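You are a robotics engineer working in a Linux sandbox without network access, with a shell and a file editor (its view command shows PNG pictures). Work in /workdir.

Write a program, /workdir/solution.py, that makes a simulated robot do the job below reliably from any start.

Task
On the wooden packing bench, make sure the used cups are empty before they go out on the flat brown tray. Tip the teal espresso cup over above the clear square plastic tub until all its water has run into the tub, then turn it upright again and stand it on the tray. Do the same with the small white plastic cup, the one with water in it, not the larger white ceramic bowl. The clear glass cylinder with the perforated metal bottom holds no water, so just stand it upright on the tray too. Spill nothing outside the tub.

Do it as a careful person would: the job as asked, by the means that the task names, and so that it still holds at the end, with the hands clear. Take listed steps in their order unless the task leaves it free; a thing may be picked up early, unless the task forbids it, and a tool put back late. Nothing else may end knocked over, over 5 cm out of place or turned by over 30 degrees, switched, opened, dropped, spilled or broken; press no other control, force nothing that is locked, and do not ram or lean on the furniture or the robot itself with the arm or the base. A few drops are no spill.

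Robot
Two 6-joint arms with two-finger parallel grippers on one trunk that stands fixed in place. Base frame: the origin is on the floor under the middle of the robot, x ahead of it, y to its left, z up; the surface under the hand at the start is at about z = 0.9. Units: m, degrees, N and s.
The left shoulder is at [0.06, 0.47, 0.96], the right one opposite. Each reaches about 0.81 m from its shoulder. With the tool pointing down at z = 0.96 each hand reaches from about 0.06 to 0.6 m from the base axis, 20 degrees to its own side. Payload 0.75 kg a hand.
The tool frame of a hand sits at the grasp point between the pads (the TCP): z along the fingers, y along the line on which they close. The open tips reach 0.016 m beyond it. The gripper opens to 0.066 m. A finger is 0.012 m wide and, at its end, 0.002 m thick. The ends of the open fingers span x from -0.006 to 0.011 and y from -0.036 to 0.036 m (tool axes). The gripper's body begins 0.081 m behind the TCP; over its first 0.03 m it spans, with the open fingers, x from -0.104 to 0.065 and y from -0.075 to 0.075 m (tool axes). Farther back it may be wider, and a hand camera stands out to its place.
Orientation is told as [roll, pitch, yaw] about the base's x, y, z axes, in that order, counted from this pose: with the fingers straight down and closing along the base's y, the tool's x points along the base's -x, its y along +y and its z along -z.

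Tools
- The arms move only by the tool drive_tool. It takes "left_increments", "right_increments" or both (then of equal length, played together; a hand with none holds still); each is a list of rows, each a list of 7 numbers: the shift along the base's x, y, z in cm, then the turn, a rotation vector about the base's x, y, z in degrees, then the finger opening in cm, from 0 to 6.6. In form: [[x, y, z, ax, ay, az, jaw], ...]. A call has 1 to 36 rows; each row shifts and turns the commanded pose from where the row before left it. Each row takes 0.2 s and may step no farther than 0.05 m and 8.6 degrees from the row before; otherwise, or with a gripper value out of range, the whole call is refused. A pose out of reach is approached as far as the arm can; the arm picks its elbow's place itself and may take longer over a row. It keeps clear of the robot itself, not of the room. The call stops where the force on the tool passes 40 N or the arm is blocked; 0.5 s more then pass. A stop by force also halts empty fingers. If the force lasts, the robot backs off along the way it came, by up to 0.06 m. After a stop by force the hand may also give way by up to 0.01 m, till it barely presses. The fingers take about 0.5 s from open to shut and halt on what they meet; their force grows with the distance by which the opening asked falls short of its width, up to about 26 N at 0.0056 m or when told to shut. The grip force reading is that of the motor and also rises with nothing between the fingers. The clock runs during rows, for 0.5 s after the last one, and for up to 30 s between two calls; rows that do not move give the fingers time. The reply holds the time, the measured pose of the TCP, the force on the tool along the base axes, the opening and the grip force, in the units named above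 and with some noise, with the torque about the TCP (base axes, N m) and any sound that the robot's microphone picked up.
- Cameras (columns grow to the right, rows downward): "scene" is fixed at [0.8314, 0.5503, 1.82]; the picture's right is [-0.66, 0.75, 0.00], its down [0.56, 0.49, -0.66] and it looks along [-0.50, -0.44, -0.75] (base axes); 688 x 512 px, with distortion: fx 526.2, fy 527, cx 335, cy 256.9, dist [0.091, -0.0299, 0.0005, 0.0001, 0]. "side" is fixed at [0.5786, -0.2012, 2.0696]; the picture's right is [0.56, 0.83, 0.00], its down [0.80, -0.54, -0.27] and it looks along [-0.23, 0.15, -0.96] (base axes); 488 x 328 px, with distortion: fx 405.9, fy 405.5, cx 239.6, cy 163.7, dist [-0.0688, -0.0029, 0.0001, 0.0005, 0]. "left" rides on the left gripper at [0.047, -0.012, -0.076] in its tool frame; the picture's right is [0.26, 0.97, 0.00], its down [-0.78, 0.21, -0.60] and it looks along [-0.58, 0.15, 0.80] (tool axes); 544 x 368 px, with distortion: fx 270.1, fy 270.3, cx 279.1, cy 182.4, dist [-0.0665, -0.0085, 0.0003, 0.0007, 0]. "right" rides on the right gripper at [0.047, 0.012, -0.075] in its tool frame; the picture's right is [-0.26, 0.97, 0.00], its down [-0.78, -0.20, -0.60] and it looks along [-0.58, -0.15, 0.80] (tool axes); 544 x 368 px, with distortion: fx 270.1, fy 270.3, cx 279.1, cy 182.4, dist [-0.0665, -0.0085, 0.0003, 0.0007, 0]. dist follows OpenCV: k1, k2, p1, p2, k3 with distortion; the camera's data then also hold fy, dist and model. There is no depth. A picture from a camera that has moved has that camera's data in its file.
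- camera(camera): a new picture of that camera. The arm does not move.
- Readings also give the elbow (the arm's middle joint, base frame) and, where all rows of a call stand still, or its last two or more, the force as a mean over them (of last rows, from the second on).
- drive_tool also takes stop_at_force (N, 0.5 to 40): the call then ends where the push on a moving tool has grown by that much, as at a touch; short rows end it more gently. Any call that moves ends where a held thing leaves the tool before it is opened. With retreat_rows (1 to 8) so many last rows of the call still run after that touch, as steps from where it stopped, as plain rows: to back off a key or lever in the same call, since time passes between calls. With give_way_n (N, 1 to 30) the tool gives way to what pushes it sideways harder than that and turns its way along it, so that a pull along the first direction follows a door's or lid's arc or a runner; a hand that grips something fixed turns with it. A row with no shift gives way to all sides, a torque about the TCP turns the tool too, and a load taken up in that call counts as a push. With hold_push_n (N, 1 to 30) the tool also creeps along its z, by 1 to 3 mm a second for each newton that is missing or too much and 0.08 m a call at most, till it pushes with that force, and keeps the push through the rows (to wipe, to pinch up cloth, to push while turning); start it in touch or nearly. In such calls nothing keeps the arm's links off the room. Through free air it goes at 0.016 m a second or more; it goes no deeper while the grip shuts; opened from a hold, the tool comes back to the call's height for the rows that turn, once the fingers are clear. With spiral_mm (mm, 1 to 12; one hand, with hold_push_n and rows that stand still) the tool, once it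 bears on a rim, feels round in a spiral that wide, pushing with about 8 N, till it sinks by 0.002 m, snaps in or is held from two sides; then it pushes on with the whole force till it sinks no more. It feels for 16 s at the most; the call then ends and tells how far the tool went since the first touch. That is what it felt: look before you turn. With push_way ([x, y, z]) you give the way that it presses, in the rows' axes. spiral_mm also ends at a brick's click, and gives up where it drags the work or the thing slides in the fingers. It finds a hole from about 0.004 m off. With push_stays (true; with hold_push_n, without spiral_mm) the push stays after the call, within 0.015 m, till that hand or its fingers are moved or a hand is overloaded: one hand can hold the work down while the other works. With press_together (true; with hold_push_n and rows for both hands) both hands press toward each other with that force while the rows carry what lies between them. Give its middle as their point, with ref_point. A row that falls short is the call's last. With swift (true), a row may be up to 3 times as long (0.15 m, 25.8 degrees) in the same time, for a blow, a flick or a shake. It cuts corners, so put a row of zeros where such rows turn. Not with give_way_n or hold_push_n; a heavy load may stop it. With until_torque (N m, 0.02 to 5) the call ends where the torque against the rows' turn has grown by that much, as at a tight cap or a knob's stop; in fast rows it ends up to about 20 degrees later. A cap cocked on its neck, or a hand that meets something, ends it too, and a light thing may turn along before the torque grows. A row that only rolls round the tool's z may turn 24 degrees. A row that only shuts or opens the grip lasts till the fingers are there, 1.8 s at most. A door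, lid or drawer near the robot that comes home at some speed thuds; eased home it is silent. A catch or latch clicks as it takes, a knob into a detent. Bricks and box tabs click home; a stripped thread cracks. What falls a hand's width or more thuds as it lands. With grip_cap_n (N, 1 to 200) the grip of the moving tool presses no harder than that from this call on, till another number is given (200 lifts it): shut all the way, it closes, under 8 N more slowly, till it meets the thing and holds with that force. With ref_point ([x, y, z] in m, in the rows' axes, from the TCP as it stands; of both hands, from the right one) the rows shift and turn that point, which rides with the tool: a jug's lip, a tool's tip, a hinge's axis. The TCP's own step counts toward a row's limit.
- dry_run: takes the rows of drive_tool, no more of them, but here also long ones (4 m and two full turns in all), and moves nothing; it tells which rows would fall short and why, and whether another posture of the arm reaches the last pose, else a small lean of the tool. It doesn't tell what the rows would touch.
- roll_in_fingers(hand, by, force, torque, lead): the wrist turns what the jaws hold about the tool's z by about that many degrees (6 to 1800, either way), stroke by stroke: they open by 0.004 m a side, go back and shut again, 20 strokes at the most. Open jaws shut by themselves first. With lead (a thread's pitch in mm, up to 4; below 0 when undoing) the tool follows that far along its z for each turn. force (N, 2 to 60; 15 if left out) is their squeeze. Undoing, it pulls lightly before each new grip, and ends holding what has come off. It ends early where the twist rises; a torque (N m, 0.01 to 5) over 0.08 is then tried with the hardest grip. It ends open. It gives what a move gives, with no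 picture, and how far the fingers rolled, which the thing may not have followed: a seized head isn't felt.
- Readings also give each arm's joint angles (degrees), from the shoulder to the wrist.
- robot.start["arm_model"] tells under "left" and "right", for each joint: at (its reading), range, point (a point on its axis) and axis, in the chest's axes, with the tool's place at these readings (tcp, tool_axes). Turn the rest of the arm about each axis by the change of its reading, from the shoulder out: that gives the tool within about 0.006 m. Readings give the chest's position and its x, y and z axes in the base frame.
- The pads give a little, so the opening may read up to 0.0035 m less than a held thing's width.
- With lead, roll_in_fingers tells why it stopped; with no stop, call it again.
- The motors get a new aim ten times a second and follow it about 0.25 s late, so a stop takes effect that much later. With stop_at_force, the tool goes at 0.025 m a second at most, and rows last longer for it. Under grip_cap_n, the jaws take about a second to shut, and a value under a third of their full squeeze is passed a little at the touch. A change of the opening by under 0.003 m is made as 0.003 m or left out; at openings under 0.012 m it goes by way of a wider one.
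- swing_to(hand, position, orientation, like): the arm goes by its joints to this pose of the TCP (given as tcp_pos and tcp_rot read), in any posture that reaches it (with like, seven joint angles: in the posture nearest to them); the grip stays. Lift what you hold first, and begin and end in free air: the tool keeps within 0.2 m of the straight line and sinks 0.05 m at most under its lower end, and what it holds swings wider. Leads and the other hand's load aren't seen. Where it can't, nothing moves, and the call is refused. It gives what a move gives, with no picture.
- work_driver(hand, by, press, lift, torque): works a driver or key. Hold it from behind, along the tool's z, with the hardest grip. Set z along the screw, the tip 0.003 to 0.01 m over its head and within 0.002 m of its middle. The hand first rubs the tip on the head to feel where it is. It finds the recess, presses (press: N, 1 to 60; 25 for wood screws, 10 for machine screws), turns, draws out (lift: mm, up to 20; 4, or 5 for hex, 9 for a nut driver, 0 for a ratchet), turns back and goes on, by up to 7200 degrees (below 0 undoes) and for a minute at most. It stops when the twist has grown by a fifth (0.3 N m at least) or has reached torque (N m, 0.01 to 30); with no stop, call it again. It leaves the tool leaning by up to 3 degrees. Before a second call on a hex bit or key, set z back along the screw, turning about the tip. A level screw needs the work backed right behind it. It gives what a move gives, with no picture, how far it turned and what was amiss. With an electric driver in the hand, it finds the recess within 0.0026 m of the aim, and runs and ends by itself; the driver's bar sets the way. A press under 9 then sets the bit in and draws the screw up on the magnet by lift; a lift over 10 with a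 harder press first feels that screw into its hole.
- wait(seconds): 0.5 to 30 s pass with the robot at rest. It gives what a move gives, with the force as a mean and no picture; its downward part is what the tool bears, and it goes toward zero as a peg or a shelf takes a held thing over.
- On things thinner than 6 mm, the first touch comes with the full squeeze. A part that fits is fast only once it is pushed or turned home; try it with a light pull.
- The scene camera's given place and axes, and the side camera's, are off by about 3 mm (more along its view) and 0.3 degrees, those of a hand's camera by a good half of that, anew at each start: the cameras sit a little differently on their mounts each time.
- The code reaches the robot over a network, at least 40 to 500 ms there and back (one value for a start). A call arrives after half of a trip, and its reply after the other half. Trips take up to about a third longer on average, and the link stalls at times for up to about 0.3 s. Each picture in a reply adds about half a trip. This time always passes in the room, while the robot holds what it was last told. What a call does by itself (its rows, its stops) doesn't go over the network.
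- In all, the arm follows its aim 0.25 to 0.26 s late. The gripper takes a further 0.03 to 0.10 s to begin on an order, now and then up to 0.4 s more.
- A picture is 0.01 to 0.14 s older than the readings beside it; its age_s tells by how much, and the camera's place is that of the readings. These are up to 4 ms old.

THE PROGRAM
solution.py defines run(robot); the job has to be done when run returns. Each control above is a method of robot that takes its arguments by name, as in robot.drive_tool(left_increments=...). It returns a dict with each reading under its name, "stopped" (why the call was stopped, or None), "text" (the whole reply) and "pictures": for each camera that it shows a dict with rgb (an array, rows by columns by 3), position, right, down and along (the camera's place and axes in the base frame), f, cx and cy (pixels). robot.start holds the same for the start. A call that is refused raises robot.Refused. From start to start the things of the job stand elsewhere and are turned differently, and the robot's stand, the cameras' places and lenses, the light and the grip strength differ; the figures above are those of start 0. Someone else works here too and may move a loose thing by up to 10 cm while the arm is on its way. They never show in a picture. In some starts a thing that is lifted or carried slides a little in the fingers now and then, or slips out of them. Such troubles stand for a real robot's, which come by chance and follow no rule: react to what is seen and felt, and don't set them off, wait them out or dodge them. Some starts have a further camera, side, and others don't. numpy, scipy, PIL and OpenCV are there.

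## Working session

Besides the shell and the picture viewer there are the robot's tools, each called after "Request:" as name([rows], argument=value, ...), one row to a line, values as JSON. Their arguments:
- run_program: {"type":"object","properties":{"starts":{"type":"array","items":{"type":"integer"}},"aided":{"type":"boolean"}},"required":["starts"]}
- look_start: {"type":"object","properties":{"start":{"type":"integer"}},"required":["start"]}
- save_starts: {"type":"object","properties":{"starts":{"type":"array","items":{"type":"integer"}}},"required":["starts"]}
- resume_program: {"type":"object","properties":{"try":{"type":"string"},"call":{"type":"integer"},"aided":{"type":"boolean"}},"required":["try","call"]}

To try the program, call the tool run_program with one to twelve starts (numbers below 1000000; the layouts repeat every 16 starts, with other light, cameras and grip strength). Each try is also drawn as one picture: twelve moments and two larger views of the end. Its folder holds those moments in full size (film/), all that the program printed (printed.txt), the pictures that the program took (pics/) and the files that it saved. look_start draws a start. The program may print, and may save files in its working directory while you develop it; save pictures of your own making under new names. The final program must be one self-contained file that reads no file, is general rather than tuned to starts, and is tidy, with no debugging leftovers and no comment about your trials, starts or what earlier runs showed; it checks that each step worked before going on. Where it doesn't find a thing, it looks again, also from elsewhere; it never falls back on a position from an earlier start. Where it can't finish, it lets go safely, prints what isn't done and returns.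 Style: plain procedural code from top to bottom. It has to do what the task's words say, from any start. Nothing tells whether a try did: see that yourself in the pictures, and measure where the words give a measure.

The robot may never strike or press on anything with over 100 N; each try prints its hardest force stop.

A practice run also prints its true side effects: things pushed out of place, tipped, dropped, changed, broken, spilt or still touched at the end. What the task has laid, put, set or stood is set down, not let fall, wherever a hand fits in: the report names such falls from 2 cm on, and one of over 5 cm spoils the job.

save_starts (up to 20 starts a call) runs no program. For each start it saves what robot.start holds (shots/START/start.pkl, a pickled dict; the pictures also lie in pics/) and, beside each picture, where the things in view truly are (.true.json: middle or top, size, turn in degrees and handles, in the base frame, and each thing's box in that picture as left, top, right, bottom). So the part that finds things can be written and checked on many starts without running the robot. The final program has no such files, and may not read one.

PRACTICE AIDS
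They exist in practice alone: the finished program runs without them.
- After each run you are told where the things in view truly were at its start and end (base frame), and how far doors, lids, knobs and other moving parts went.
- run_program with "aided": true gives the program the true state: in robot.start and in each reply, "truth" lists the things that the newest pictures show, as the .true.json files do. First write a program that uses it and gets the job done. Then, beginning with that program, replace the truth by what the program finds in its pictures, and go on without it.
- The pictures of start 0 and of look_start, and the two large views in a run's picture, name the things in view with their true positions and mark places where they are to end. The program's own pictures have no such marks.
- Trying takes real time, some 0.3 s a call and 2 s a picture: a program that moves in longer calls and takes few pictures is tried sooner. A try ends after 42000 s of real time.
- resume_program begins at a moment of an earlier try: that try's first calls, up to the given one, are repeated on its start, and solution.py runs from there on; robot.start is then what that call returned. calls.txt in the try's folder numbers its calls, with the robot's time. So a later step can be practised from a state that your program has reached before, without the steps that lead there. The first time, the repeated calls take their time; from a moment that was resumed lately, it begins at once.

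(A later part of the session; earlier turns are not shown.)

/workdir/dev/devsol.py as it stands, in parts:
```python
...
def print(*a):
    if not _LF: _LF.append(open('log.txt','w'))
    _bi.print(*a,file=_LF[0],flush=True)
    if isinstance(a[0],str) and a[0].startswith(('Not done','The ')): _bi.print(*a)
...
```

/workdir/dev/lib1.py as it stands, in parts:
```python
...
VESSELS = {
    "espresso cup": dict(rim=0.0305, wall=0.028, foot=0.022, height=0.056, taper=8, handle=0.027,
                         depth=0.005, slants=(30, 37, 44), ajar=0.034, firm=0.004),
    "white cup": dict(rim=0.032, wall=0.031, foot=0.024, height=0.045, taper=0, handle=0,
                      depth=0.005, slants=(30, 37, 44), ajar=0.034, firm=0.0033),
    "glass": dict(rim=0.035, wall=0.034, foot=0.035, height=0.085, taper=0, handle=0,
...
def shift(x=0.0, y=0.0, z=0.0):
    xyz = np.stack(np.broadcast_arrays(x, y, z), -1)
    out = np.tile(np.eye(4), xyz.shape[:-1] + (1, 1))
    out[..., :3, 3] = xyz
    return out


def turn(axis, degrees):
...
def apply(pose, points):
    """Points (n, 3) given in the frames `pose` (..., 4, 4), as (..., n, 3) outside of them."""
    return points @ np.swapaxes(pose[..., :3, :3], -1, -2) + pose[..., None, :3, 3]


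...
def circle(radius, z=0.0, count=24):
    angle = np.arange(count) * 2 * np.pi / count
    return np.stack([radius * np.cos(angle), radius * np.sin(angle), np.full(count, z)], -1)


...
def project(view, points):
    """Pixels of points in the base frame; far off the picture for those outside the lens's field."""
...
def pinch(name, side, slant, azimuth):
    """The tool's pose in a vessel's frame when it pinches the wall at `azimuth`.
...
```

Request:
resume_program(try="017_start135", call=1, aided=true)

```text
start 135: the program ran to its end; ended at 22 s after 19 calls; force stops 0; side effects: espresso cup is still touched; picture: runs/021_start135/film.png
truly, at the start (base frame, m): espresso cup middle [0.343, -0.276, 0.928], turned -20.0 degrees; food tub middle [0.439, -0.067, 0.947], turned 88.0 degrees; serving tray middle [0.43, 0.22, 0.908], turned 90.0 degrees; powder measure middle [0.487, -0.229, 0.923], turned 68.0 degrees; grounds cylinder middle [0.409, 0.46, 0.942], turned -154.0 degrees; bench brush middle [0.6, 0.57, 0.907], turned -82.0 degrees; probe thermometer middle [0.599, 0.343, 0.909], turned -100.0 degrees; passed stamp middle [0.6, -0.325, 0.935], turned -90.0 degrees; decaf stamp middle [0.6, -0.25, 0.935], turned -90.0 degrees
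truly, at the end (base frame, m): espresso cup middle [0.346, -0.428, 0.985], turned -24.0 degrees; food tub middle [0.439, -0.067, 0.947], turned 88.0 degrees; serving tray middle [0.43, 0.22, 0.908], turned 90.0 degrees; powder measure middle [0.487, -0.229, 0.923], turned 68.0 degrees; grounds cylinder middle [0.409, 0.46, 0.942], turned -154.0 degrees; passed stamp middle [0.6, -0.325, 0.935], turned -90.0 degrees; decaf stamp middle [0.6, -0.25, 0.935], turned -90.0 degrees; ink pad middle [0.72, -0.37, 0.908], turned -90.0 degrees; bench brush middle [0.6, 0.57, 0.907], turned -82.0 degrees; sample pouch middle [0.67, -0.63, 0.906]; probe thermometer middle [0.599, 0.343, 0.909], turned -100.0 degrees
True
11.5 [ 324. -298.  940.] 0.0079 33.4 [([14.0, 25.0, -8.0], -12.0, 8)] 
12.4 [ 321. -302.  964.] 0.0068 33.4 [([16.0, 23.0, -10.0], -15.0, 11)] 
13.2 [ 323. -300. 1003.] 0.0068 32.9 [([16.0, 23.0, -10.0], -16.0, 12)] 
13.9 [ 324. -326. 1010.] 0.0068 32.8 [([17.0, 22.0, -11.0], -16.0, 12)] 
14.7 [ 325. -356. 1011.] 0.0068 33.3 [([16.0, 21.0, -11.0], -16.0, 11)] 
15.5 [ 324. -386. 1012.] 0.0068 32.3 [([15.0, 21.0, -12.0], -16.0, 11)] 
16.3 [ 324. -416. 1012.] 0.0068 33.3 [([14.0, 21.0, -11.0], -16.0, 10)] 
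17.1 [ 325. -448. 1014.] 0.0062 31.8 [([19.0, 23.0, -27.0], -25.0, 9)] 
17.8 [ 319. -406. 1012.] 0.0055 32.9 [([21.0, 21.0, -26.0], -24.0, 11)] 
18.6 [ 321. -361. 1011.] 0.0055 32.8 [([22.0, 22.0, -25.0], -24.0, 12)] 
19.4 [ 321. -317. 1011.] 0.0055 32.5 [([23.0, 22.0, -25.0], -24.0, 12)] 
20.2 [ 326. -355. 1010.] 0.0055 32.8 [([22.0, 22.0, -26.0], -24.0, 11)] 
20.9 [ 325. -402. 1011.] 0.0055 32.8 [([21.0, 21.0, -27.0], -24.0, 11)] 
21.7 [ 327. -448. 1014.] 0.0055 33.2 [([19.0, 23.0, -29.0], -24.0, 10)]
```

```bash
cd /workdir/dev; cp devsol.py ../solution.py; ls ../runs/019_start135/pics ../runs/020_start135/pics ../runs/021_start135/pics | grep right.png; cat ../runs/021_start135/pics/$(ls ../runs/021_start135/pics | grep right.json | tail -1); python3 - <<'E'
import glob
from PIL import Image
import numpy as np
rows=[]
for R in('019','020','021'):
    fs=sorted(glob.glob(f'/workdir/runs/{R}_start135/pics/*right.png'))[-2:]; print(fs)
    rows.append(np.hstack([np.array(Image.open(f).convert('RGB').crop((0,0,400,250)).resize((800,500),Image.LANCZOS)) for f in fs]))
Image.fromarray(np.vstack(rows)).save('/workdir/dev/m1.png')
E
```

```text
005_right.png
008_right.png
020_right.png
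005_right.png
008_right.png
035_right.png
005_right.png
008_right.png
023_right.png
{"position": [0.2497, -0.437, 1.057], "right": [0.3009, 0.9184, 0.257], "down": [0.3577, -0.3586, 0.8623], "along": [0.8841, -0.1675, -0.4363], "f": 270.1, "cx": 279.1, "cy": 182.4, "fy": 270.3, "dist": [-0.0665, -0.0085, 0.0003, 0.0007, 0], "model": "radial", "age_s": 0.035}['/workdir/runs/019_start135/pics/008_right.png', '/workdir/runs/019_start135/pics/020_right.png']
['/workdir/runs/020_start135/pics/008_right.png', '/workdir/runs/020_start135/pics/035_right.png']
['/workdir/runs/021_start135/pics/008_right.png', '/workdir/runs/021_start135/pics/023_right.png']
```

View /workdir/dev/m1.png

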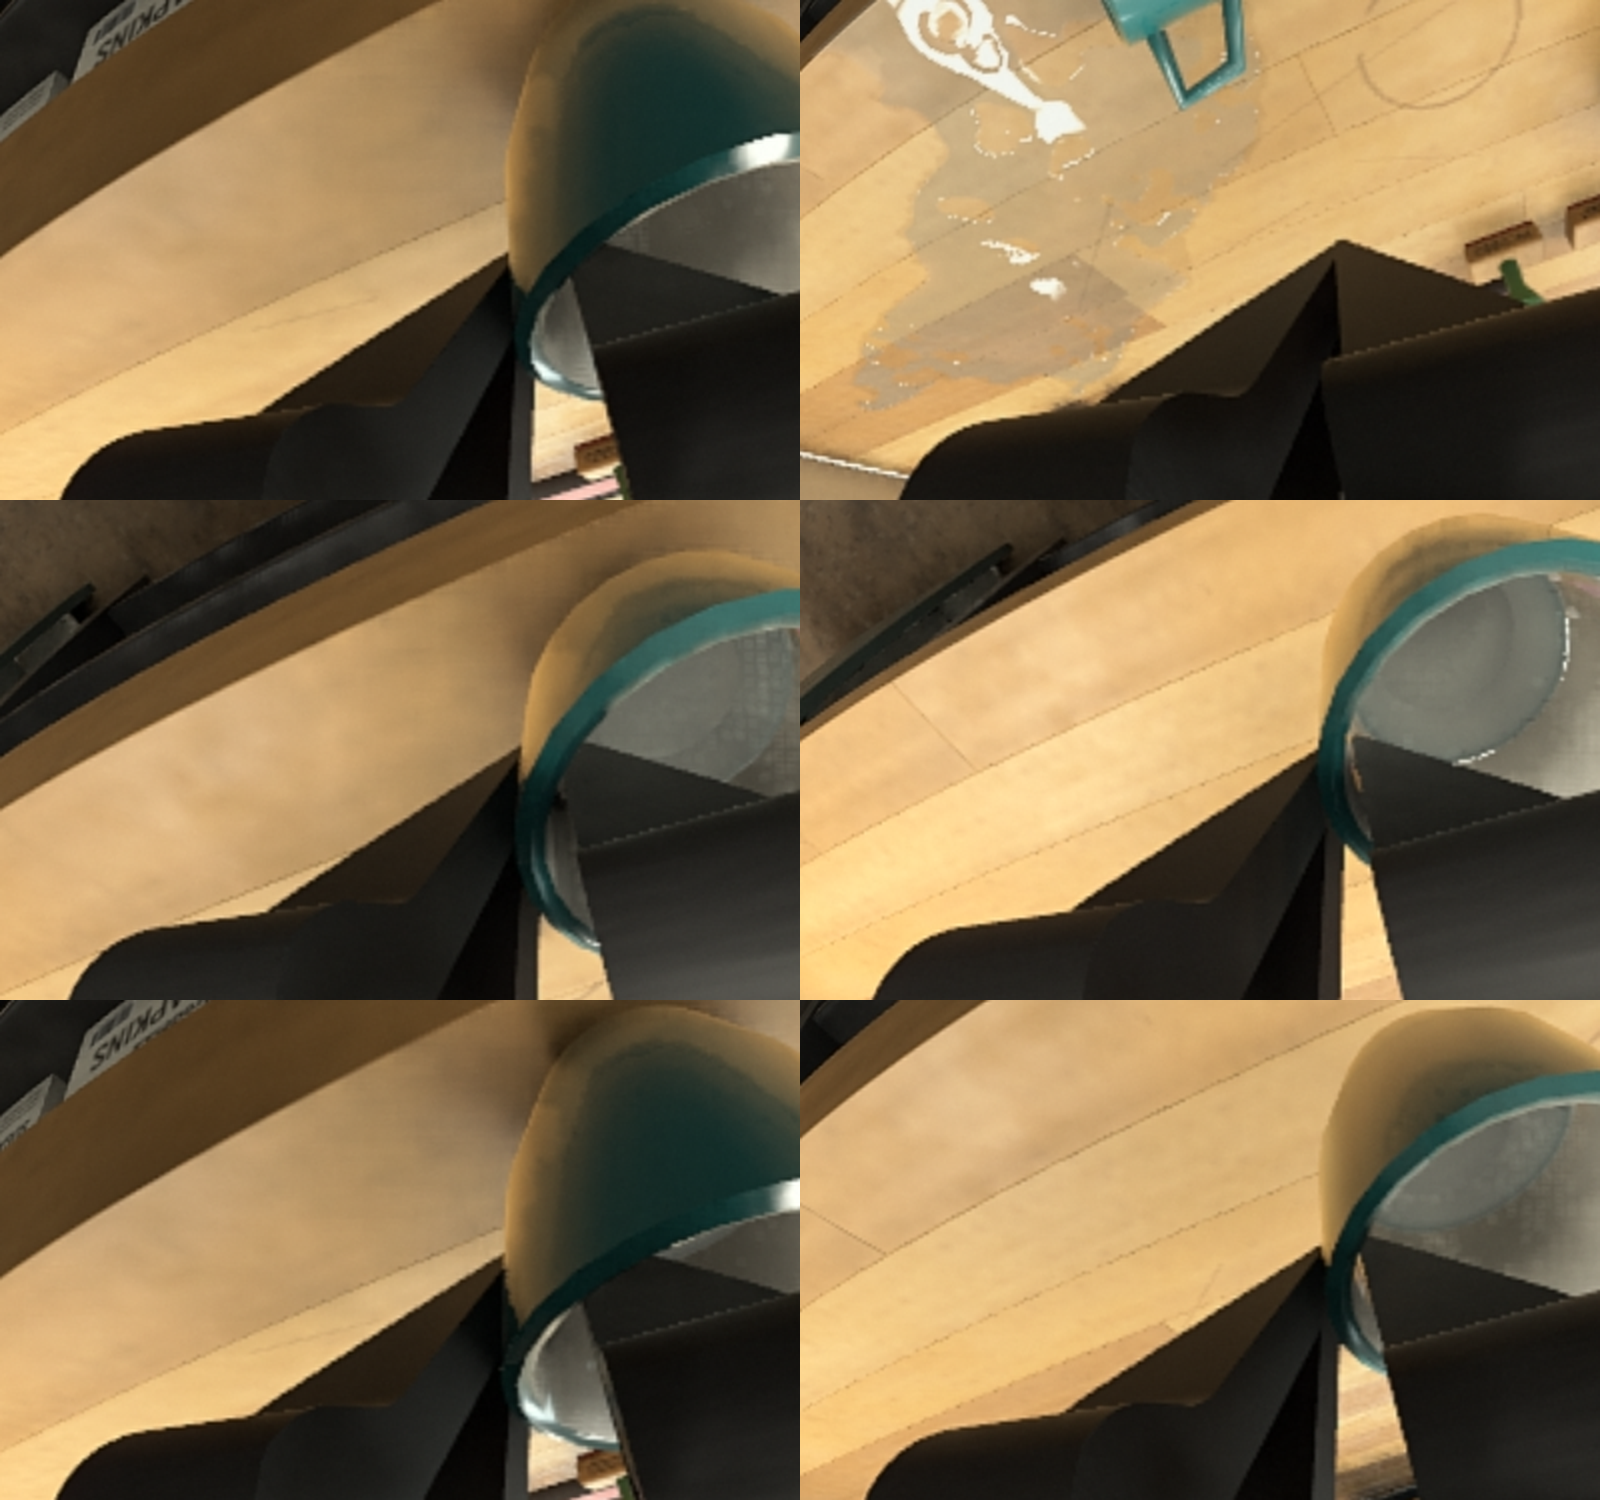

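```bash
cd /workdir/dev; cat > ov.py <<'E'
from lib1 import *
import glob,json,sys
from PIL import Image
from scipy.optimize import minimize
CAM=dict(position=np.array([.047,.012,-.075]),right=[-.26,.97,0],down=[-.78,-.2,-.6],along=[-.58,-.15,.8],f=270.1,fy=270.3,cx=279.1,cy=182.4,dist=[-.0665,-.0085,.0003,.0007,0])
def cupin(side,sl,dep,p=(0,0,0,0)):
    VESSELS['espresso cup'].update(slants=(sl,),depth=dep); return shift(p[0],p[1])@np.linalg.inv(pinch('espresso cup',side,sl,0.))@turn(0,p[2])@turn(1,p[3])
ims=[]
for R,sl,side in(('018',44,1),('019',30,-1),('020',10,-1),('021',30,-1)):
    fs=sorted(glob.glob(f'/workdir/runs/{R}_start135/pics/*right.png')); fs=fs[:1]+fs[2:3] if R=='018' else fs[-2:]
    for f in fs:
        im=cv2.resize(cv2.imread(f),None,fx=2,fy=2,interpolation=cv2.INTER_CUBIC)
        for dep,col in((-.005,(255,0,0)),(.005,(0,255,0)),(.015,(0,0,255))):
            for x,y in zip(*project(CAM,apply(cupin(side,sl,dep),circle(.029,0,60)))): cv2.circle(im,(int(2*x),int(2*y)),2,col,-1)
        ims.append(im[60:560,440:1040] if side<0 else im[60:560,100:700])
cv2.imwrite('m1.png',np.vstack([np.hstack([ims[0],ims[2],ims[4]]),np.hstack([ims[6],ims[7],ims[5]])]))
E
python3 ov.py
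```

```text
(no output)
```

View /workdir/dev/m1.png

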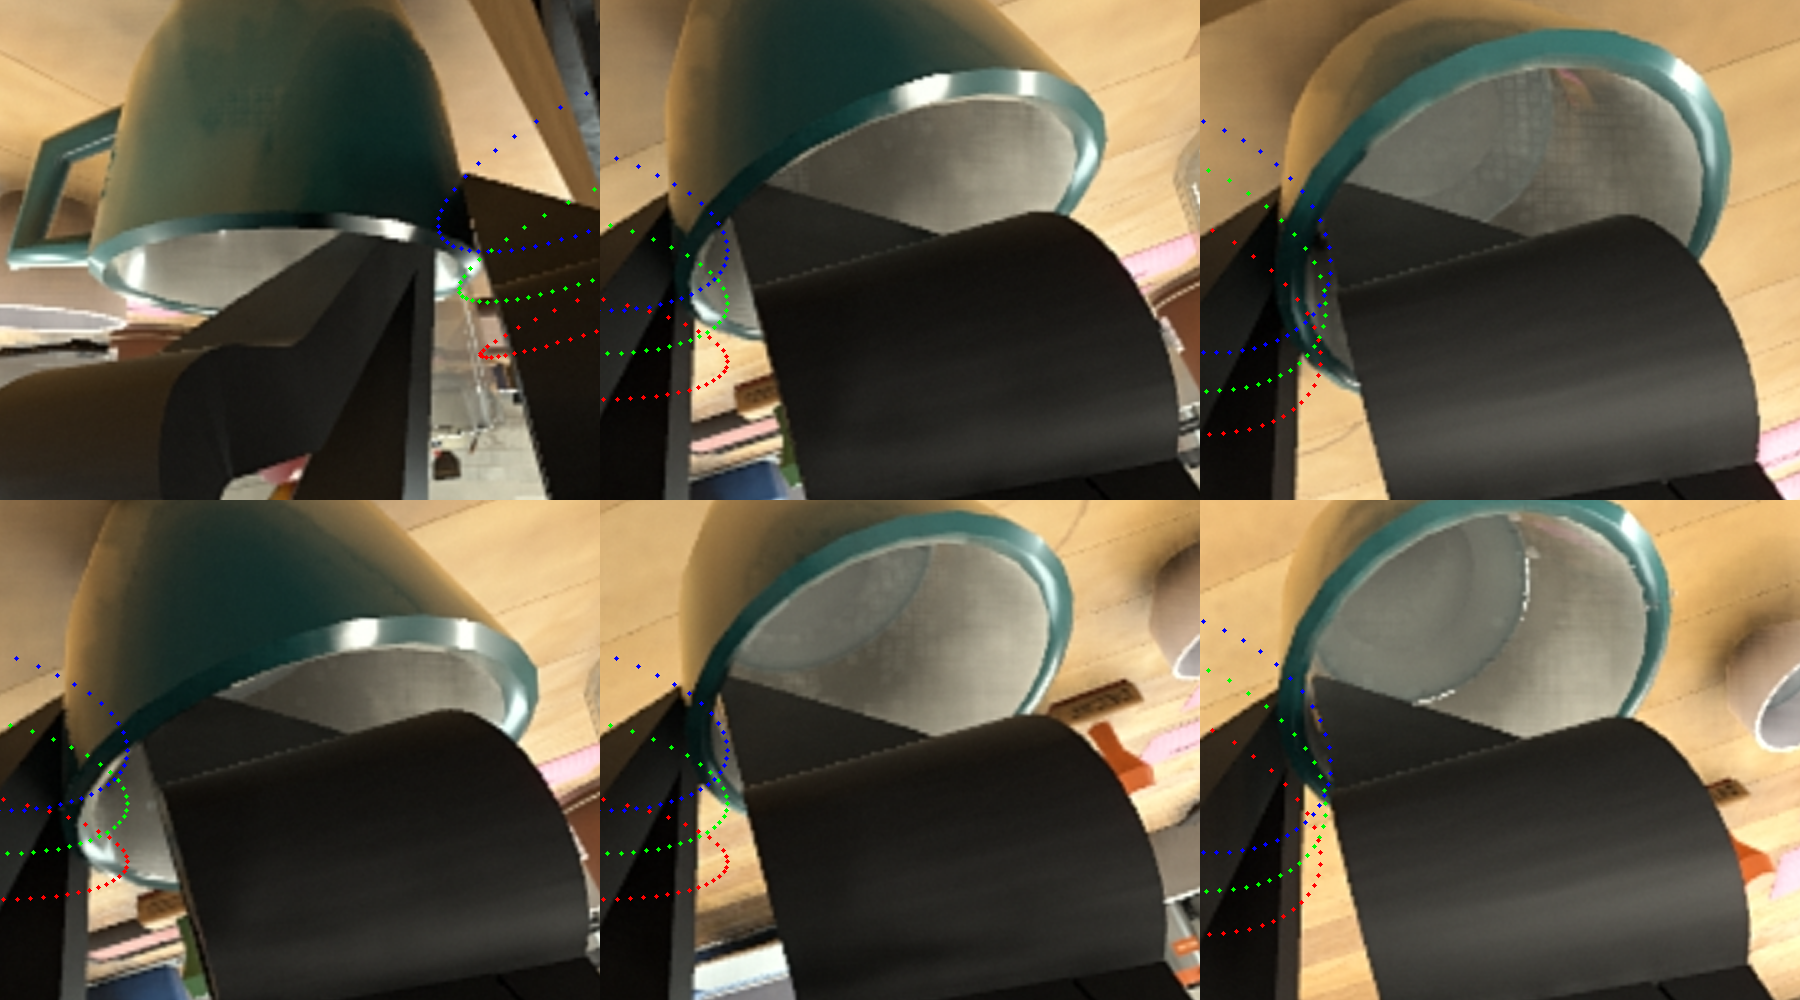

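```bash
cd /workdir/dev; ls; cat mk.sh; cat p0_head.py; cat p2_plan.py
```

```text
bad.sh
base.py
c.png
c1.png
c2.png
c3.png
c4.png
cf.py
clean.py
crops.py
d1.py
data.py
devsol.py
dp.py
dr.py
dv.py
e1.py
e2.py
e3.py
ed.py
em.py
em2.py
em3.py
em4.py
exp_hold.py
fit.py
ft.py
g1.txt
g2.txt
g3.txt
g36.py
geo.py
gf.py
gl.py
gl2.py
hc.py
hv.py
hz.py
lg.py
lib0.py
lib1.py
logw.py
looks.py
m1.png
m2.png
m3.png
mk.sh
mock.py
mont.py
mv.py
o1.py
o2.py
o3.py
o4.py
o5.py
old
ov.py
ox.py
p0_head.py
p1_see.py
p2_plan.py
p3_move.py
p4_steps.py
peek.py
pr.py
rb.py
sel.py
sl.py
sn.py
sp.py
sq.py
sq2.py
summ.py
t1.py
t10.py
t108.txt
t11.py
t114.txt
t2.py
t3.py
t4.py
t5.py
t6.py
t7.py
t8.py
t9.py
tb.py
tk.py
tp.py
tq.py
train.py
tv.py
ty.py
vw.py
zs.py
cd /workdir/dev; cat p0_head.py p1_see.py p2_plan.py p3_move.py p4_steps.py > clean.py; cat clean.py logw.py > devsol.py; cp devsol.py lib1.py; echo "print=_bi.print; find=_find; match=_match" >> lib1.py
"""Empty two cups into a tub, then stand them and a glass cylinder on a tray.

Poses are 4x4 matrices in the base frame (metres); angles are in degrees. A vessel's
pose sits at the middle of its rim with z along its axis; while it stands, x points
along its handle. The cups are too wide for the jaws, so every vessel is pinched by
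its wall.
"""
from itertools import product

import cv2
import numpy as np
from scipy import fft, ndimage
from scipy.spatial.transform import Rotation, Slerp

X, Y, Z = 0, 1, 2
DOWN = np.diag([-1.0, 1.0, -1.0, 1.0])
SHOULDER = {"left": np.array([0.06, 0.47, 0.96]), "right": np.array([0.06, -0.47, 0.96])}
UPPER_ARM, FOREARM, HAND = 0.3058, 0.3, 0.1997

BENCH = 0.9
TUB_TOP, TUB_HALF, TUB_FOOT_HALF, TUB_CORNER = 0.995, 0.073, 0.053, 0.028
TRAY_HALF, TRAY_FLOOR, TRAY_TOP = np.array([0.135, 0.18]), 0.904, 0.916
# Radii, height, the wall's taper and the handle's length; how deep and at which slants the hand pinches
# the wall, how far it opens for that, and the least gap that a firm pinch leaves between the fingers.
VESSELS = {
    "espresso cup": dict(rim=0.0305, wall=0.028, foot=0.022, height=0.056, taper=8, handle=0.027,
                         depth=0.005, slants=(30, 37, 44), ajar=0.034, firm=0.004),
    "white cup": dict(rim=0.032, wall=0.031, foot=0.024, height=0.045, taper=0, handle=0,
                      depth=0.005, slants=(30, 37, 44), ajar=0.034, firm=0.0033),
    "glass": dict(rim=0.035, wall=0.034, foot=0.035, height=0.085, taper=0, handle=0,
                  depth=0.009, slants=(10, 30), ajar=0.042, firm=0.0015),
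}
CUPS = ("espresso cup", "white cup")
# The widest gap that a square pinch leaves between the fingers.
SQUARE = 0.009
HANDLE = np.array([(36, 0, -8), (44, 0, -8), (52, 0, -8), (51, 0, -15), (50, 0, -22), (48, 0, -29), (38, 0, -33)]) / 1000

# How each thing looks: its level outlines (height, half size, corner radius), each with the weights of
# colour layers inside, on and round it. A weighted sum of 1 is a sure sight; under FAINT it is none.
LOOKS = {
    "tray": [(0.008, TRAY_HALF, 0.02, {"line on": 2.9, "groove on": 2.8, "wood in": -0.7, "wood round": 0.2,
                                       "misty in": -1.3, "brown in": 0.75, "brown round": -2.25})],
    "tub": [(0.095, TUB_HALF, TUB_CORNER, {"line on": 1.6, "edge on": 0.35, "wood in": -0.95, "grey on": 0.4}),
            (0.003, TUB_FOOT_HALF, TUB_CORNER, {"line on": 0.65, "edge on": 0.7, "wood in": -0.65, "white round": -0.5,
                                                "grey in": 0.2})],
    "espresso cup": [(0.056, 0.029, 0.029, {"line on": 0.55, "teal on": 1.85, "teal in": -0.5, "white on": 0.35,
                                            "white round": -0.25, "grey on": 0.45, "misty in": 0.25, "lilac in": -0.15}),
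                     (0.004, 0.022, 0.022, {"line on": 0.1, "wood in": -0.4, "misty in": -0.55, "teal in": 0.25,
                                            "lilac in": -0.25})],
    "white cup": [(0.045, 0.0295, 0.0295, {"line on": 0.15, "white on": 0.9, "white in": -0.45, "white round": -0.25,
                                         "grey on": -0.8, "grey in": 0.75, "lilac in": 0.4, "lilac round": -0.3}),
                  (0.004, 0.024, 0.024, {"brown in": 0.5, "grey on": 0.15})],
    "glass": [(0.085, 0.034, 0.034, {"line on": 0.6}),
              (0.004, 0.034, 0.034, {"line on": 0.25, "edge on": 0.9, "white on": 0.65, "white in": 0.4, "white round": -1.45,
                                     "grey on": 0.55, "grey in": -1.05, "teal on": -1.0, "lilac in": -0.25, "wood in": -0.1})],
}
FAINT = 0.65
# The width of a grid cell and the yaws at which a thing is sought.
CELLS = {"tray": 0.005, "tub": 0.003, **dict.fromkeys(VESSELS, 0.0025)}
YAWS = {"tray": np.arange(-90, 90, 3), "tub": np.arange(-45, 45, 5), **dict.fromkeys(VESSELS, np.zeros(1))}

# The heights at which a vessel may seem to stand to a hand whose own height is read inexactly.
RISES = {**dict.fromkeys(CUPS, np.arange(-0.009, 0.01, 0.003)), "glass": np.array([-0.006, 0, 0.006])}
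# Where the left hand goes to look round: x, y, yaw. The right hand's places mirror these.
LOOKOUTS = [(0.31, 0.6, -45), (0.33, 0.33, -35), (0.33, 0.25, 45)]

# The cup's tilts in a pour and the height of its lip: above the tub at first, then inside it.
POUR_TILT = [0, 30, 48, 62, 75, 90, 114]
POUR_LIP_Z = [1.078, 0.99, 0.972, 0.966, 0.971, 0.984, 1.011]
TILTS = np.arange(POUR_TILT[0], POUR_TILT[-1] + 1, 2)
# Angles round the rim from the fingers to the lip, and how much higher each must be poured.
LIPS = {120: 0.0, 90: 0.011}
# Still rows in which the tipped cup drains.
DRAIN_ROWS = 2
TOO_COSTLY = 40
# How far the soft arm hangs below its command.
SAG = 0.015


# ---------------------------------------------------------------- geometry

def shift(x=0.0, y=0.0, z=0.0):
    xyz = np.stack(np.broadcast_arrays(x, y, z), -1)
    out = np.tile(np.eye(4), xyz.shape[:-1] + (1, 1))
    out[..., :3, 3] = xyz
    return out


def turn(axis, degrees):
    angle = np.radians(degrees)
    out = np.tile(np.eye(4), np.shape(angle) + (1, 1))
    i, j = (axis + 1) % 3, (axis + 2) % 3
    out[..., i, i] = out[..., j, j] = np.cos(angle)
    out[..., j, i], out[..., i, j] = np.sin(angle), -np.sin(angle)
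    return out


def apply(pose, points):
    """Points (n, 3) given in the frames `pose` (..., 4, 4), as (..., n, 3) outside of them."""
    return points @ np.swapaxes(pose[..., :3, :3], -1, -2) + pose[..., None, :3, 3]


def local(pose, points):
    return (points - pose[:3, 3]) @ pose[:3, :3]


def circle(radius, z=0.0, count=24):
    angle = np.arange(count) * 2 * np.pi / count
    return np.stack([radius * np.cos(angle), radius * np.sin(angle), np.full(count, z)], -1)


def wrap(degrees):
    return (degrees + 180) % 360 - 180


def bearing(vector):
    return np.degrees(np.arctan2(vector[..., 1], vector[..., 0]))


def distance(pose, other):
    return np.linalg.norm(pose[:2, 3] - other[:2, 3])


def box_distance(xy, half, corner):
    """Signed distance from the outline of a rounded rectangle."""
    q = np.abs(xy) - half + corner
    return np.linalg.norm(np.maximum(q, 0), axis=-1) + np.minimum(q.max(-1), 0) - corner


# ---------------------------------------------------------------- planning

def strain(hand, tool):
    """Cost of tool poses that take the arm near a joint limit, full stretch or a singularity."""
    axis = tool[..., :3, Z]
    wrist = tool[..., :3, 3] - HAND * axis - SHOULDER[hand]
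    reach = np.linalg.norm(wrist, axis=-1)
    waist = np.arctan2(wrist[..., Y], wrist[..., X])
    cosine = (FOREARM**2 + reach**2 - UPPER_ARM**2) / (2 * FOREARM * reach)
    slope = np.arcsin(wrist[..., Z] / reach) - np.arccos(np.minimum(cosine, 1))
    forearm = np.stack([np.cos(slope) * np.cos(waist), np.cos(slope) * np.sin(waist), np.sin(slope)], -1)
    sideways = np.stack([-np.sin(waist), np.cos(waist), 0 * waist], -1)
    hinge = np.cross(forearm, axis)
    roll = np.degrees(np.arctan2((axis * sideways).sum(-1), (axis * np.cross(sideways, forearm)).sum(-1)))
    bend = np.degrees(np.arccos(np.clip((forearm * axis).sum(-1), -1, 1)))
    twist = np.degrees(np.arctan2((tool[..., :3, X] * hinge).sum(-1), (tool[..., :3, Y] * hinge).sum(-1)))
    excess = [(reach - 0.52) / 0.03, (reach - 0.57) / 0.005,
              (0.17 - np.linalg.norm(wrist[..., :2], axis=-1)) / 0.04,
              (np.abs(roll) - 120) / 10, (np.abs(twist) - 125) / 9, (bend - 110) / 3.5, (32 - bend) / 7]
    return (np.maximum(excess, 0) ** 2).sum(0)


def hand_balls(jaw):
    """The hand as balls (x, y, z, radius) in the tool frame: fingers, rail, camera, bracket, wrist."""
    balls = [(0, side * jaw / 2, 0.016 - back, 0.003 + 0.4 * back)
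             for side in (-1, 1) for back in (0.005, 0.018, 0.032, 0.048, 0.066)]
    balls += [(x, y, -0.095, 0.02) for x in (-0.01, 0.01) for y in (-0.06, -0.03, 0, 0.03, 0.06)]
    balls += [(0.048, 0, -0.087, 0.026), (-0.05, 0, -0.118, 0.028), (-0.092, 0, -0.118, 0.028)]
    balls += [(0, 0, z, 0.04) for z in (-0.135, -0.17, -0.205)]
    return np.array(balls)


def outline(name):
    """Points on a vessel's rim, foot and handle, in its own frame."""
    v = VESSELS[name]
    handle = [(v["rim"] + v["handle"], 0, -0.008), (v["foot"] + v["handle"], 0, -0.8 * v["height"])]
    return np.vstack([circle(v["rim"], 0, 8), circle(v["foot"], -v["height"], 8), handle])


def loaded_balls(name, hold, jaw=0.004):
    """The hand with a vessel in it; `hold` is the tool's pose in the vessel's frame."""
    points = local(hold, outline(name))
    return np.vstack([hand_balls(jaw), np.column_stack([points, np.full(len(points), 0.002)])])


def clearance(tool, balls, things):
    """Least distance between the balls, riding on each tool pose, and the things."""
    points = apply(tool, balls[:, :3])
    height = points[..., Z]
    nearest = np.full(height.shape, 1.0)
    for name, pose in things.items():
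        xy = local(pose, points)[..., :2]
        if name == "tub":
            half = np.interp(height, [BENCH, TUB_TOP], [TUB_FOOT_HALF, TUB_HALF])
            across, top = box_distance(xy, half[..., None], TUB_CORNER), TUB_TOP
        elif name in VESSELS:
            middle = VESSELS[name]["handle"] / 2
            across = np.maximum(np.linalg.norm(xy - [middle, 0], axis=-1) - VESSELS[name]["rim"] - middle, 0)
            top = pose[Z, 3]
        else:
            continue
        nearest = np.minimum(nearest, np.hypot(across, np.maximum(height - top, 0)))
    return (nearest - balls[:, 3]).min(-1)


def crowding(tool, balls, things):
    """Cost of too little room round the hand."""
    return (np.maximum(0.035 - clearance(tool, balls, things), 0) / 0.008) ** 2


def pinch(name, side, slant, azimuth):
    """The tool's pose in a vessel's frame when it pinches the wall at `azimuth`.

    With side 1 the vessel is on the hand's left, with -1 on its right.
    """
    v = VESSELS[name]
    depth = v["depth"] - 0.0001 * (slant - v["slants"][0])
    return (turn(Z, azimuth) @ shift(v["wall"], 0, -depth) @ turn(Y, v["taper"])
            @ turn(Z, 90 * side) @ shift(0.003) @ turn(Y, -slant) @ DOWN)


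def on_handle(name, azimuths):
    """Cost of pinching or pouring at these places round the rim."""
    return (np.maximum(75 - np.abs(wrap(azimuths)), 0) / 10) ** 2 * bool(VESSELS[name]["handle"])


def pouring(name, hold, lip, tub, heading, tilt):
    """Tool poses that tip the held cup by `tilt` toward `heading`, in the middle of the tub."""
    side = np.sign(local(hold, np.zeros(3))[Y])
    cup = turn(Y, tilt) @ shift(-VESSELS[name]["rim"]) @ turn(Z, -bearing(hold[:3, 3]) - side * lip)
    points = apply(cup, outline(name))
    middle = (points.min(-2) + points.max(-2)) / 2
    lip_z = np.interp(tilt, POUR_TILT, POUR_LIP_Z) + LIPS[lip]
    return shift(*tub[:2, 3]) @ turn(Z, heading) @ shift(-middle[..., X], -middle[..., Y], lip_z) @ cup @ hold


def plan_pour(hand, name, hold, lip, things):
    """Cost of the easiest pour and its tool poses, one for each of the TILTS."""
    headings = np.arange(-180, 180, 7.5)
    tool = pouring(name, hold, lip, things["tub"], headings, np.array(POUR_TILT)[:, None])
    costs = crowding(tool, loaded_balls(name, hold), things) + strain(hand, shift(z=SAG + 0.01) @ tool)
    swing = wrap(headings[:, None] - headings)
    total, sources = costs[0], []
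    for cost, step in zip(costs[1:], np.diff(POUR_TILT)):
        through = total + (swing / step) ** 2
        sources.append(through.argmin(1))
        total = through.min(1) + cost
    chosen = [total.argmin()]
    for source in sources[::-1]:
        chosen.insert(0, source[chosen[0]])
    heading = np.interp(TILTS, POUR_TILT, np.unwrap(headings[chosen], period=360))
    return total.min() / 3, pouring(name, hold, lip, things["tub"], heading, TILTS)


def tray_room(name):
    """How far from the tray's middle a vessel may be stood."""
    return TRAY_HALF - VESSELS[name]["foot"] - 0.024


def hand_for(*poses):
    """The hand that has the least far to reach for all of these places."""
    return min(SHOULDER, key=lambda hand: max(np.linalg.norm(pose[:3, 3] - SHOULDER[hand]) for pose in poses))


def nearest_spot(name, things):
    """The place on the tray that the hand for this vessel reaches most easily."""
    shoulder = local(things["tray"], SHOULDER[hand_for(things[name])])
    return (things["tray"] @ shift(*np.clip(shoulder[:2], -tray_room(name), tray_room(name))))[:2, 3]


def plan_stand(hand, name, hold, things, keep_free):
    """Cost and tool pose of the best way to stand the held vessel on the tray, off the spots `keep_free`."""
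    v, room = VESSELS[name], tray_room(name)
    grid = np.meshgrid(np.linspace(-room[X], room[X], 15), np.linspace(-room[Y], room[Y], 19))
    xy = np.stack(grid, -1).reshape(-1, 2)
    spots = (things["tray"] @ shift(*xy.T))[:, :2, 3]
    costs = (np.maximum(0.03 - (room - np.abs(xy)), 0) / 0.025) ** 2 @ np.ones(2)
    costs += 8 * np.linalg.norm(spots - SHOULDER[hand][:2], axis=-1)
    for spot in [*keep_free, *(things[key][:2, 3] for key in VESSELS if key in things)]:
        costs += 100 * (np.linalg.norm(spots - spot, axis=-1) < 0.075)
    few = costs.argsort()[:90]
    spots, swings = spots[few, None], np.arange(-45, 46, 15)
    headings = bearing(spots - SHOULDER[hand][:2]) + swings - bearing(-hold[:3, X])
    vessel = shift(spots[..., X], spots[..., Y], TRAY_FLOOR + v["height"]) @ turn(Z, headings)
    tool = vessel @ hold
    costs = costs[few, None] + (swings / 60) ** 2 + 1.5 * strain(hand, shift(z=0.025) @ tool)
    costs += crowding(tool, loaded_balls(name, hold, v["ajar"]), things)
    for spot in keep_free:
        away = np.linalg.norm(apply(vessel, np.array([[0, 0, 0], [v["handle"], 0, 0]]))[..., :2] - spot, axis=-1)
        costs += (np.maximum(0.14 - away.min(-1), 0) / 0.027) ** 4
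    best = np.unravel_index(costs.argmin(), costs.shape)
    return costs[best], tool[best]


def plan_pinch(hand, name, things, full, keep_free, failed):
    """The hold and lip that suit the pick-up and all that follows it; None if it cannot be picked up.

    `failed` are the hand's headings at which a pinch has gone wrong.
    """
    v = VESSELS[name]
    others = {key: pose for key, pose in things.items() if key != name}
    azimuths = np.arange(-180, 180, 7.5)
    options = []
    for (rank, slant), side in product(enumerate(v["slants"]), (1, -1)):
        holds = pinch(name, side, slant, azimuths)
        tool = things[name] @ holds
        headings = bearing(-tool[:, :3, X])
        approach = tool @ shift(z=[[0], [-0.035], [-0.07]])
        costs = (crowding(approach, hand_balls(v["ajar"]), others) + strain(hand, approach)).max(0)
        costs += strain(hand, shift(z=0.08) @ tool)
        costs += (wrap(headings - bearing(things[name][:3, 3] - SHOULDER[hand])) / 60) ** 2
        costs += on_handle(name, azimuths) + sum(8 * (np.abs(wrap(headings - other)) < 20) for other in failed)
        for lip in LIPS if full else (None,):
            picking = costs + (on_handle(name, azimuths + side * lip) if full else 0)
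            hold = holds[picking.argmin()]
            cost = picking.min() + 8 * rank
            if picking.min() < TOO_COSTLY and all(cost < option[0] for option in options):
                cost += plan_stand(hand, name, hold, others, keep_free)[0]
                cost += plan_pour(hand, name, hold, lip, others)[0] + 200 * LIPS[lip] if full else 0
                options.append((cost, hold, lip))
    return min(options, key=lambda option: option[0])[1:] if options else None


def plan_route(hand, start, goal, balls, things):
    """Tool poses from start to goal that rise just enough to clear what stands between."""
    t = np.linspace(0, 1, 25)
    lifts = np.arange(0, 0.2, 0.0125)
    spin = Rotation.from_matrix(goal[:3, :3] @ start[:3, :3].T).as_rotvec()
    spins = [spin] if np.linalg.norm(spin) < 1.5 else [spin, spin * (1 - 2 * np.pi / np.linalg.norm(spin))]
    way = goal[:3, 3] - start[:3, 3]
    options = []
    for spin in spins:
        for bow in (0, -0.2, 0.2, -0.45, 0.45):
            route = np.tile(np.eye(4), (len(t), 1, 1))
            route[:, :3, :3] = Rotation.from_rotvec(t[:, None] * spin).as_matrix() @ start[:3, :3]
            route[:, :3, 3] = start[:3, 3] + np.outer(t, way) + np.outer(bow * np.sin(np.pi * t), [-way[Y], way[X], 0])
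            raised = shift(z=lifts)[:, None] @ route
            room = clearance(shift(z=-0.02) @ raised, balls, things)
            wanted = np.minimum(0.033, np.interp(t, [0, 0.15, 0.85, 1], [room[0, 0] - 0.001, 0.1, 0.1, room[0, -1] - 0.001]))
            low = (apply(raised, balls[:, :3])[..., Z] - balls[:, 3]).min(-1) < TRAY_TOP + 0.022
            lift = np.where((room < wanted) | low, lifts[:, None] + lifts[1], 0).max(0)
            height = route[:, Z, 3] + lift
            height = np.minimum(np.maximum.accumulate(height), np.maximum.accumulate(height[::-1])[::-1])
            route[:, Z, 3] = np.maximum(height, ndimage.uniform_filter1d(height, 3))
            options.append((strain(hand, route).max() + 4 * abs(bow) + 20 * lift.max() + np.linalg.norm(spin), route))
    return [*min(options, key=lambda option: option[0])[1], goal]
```

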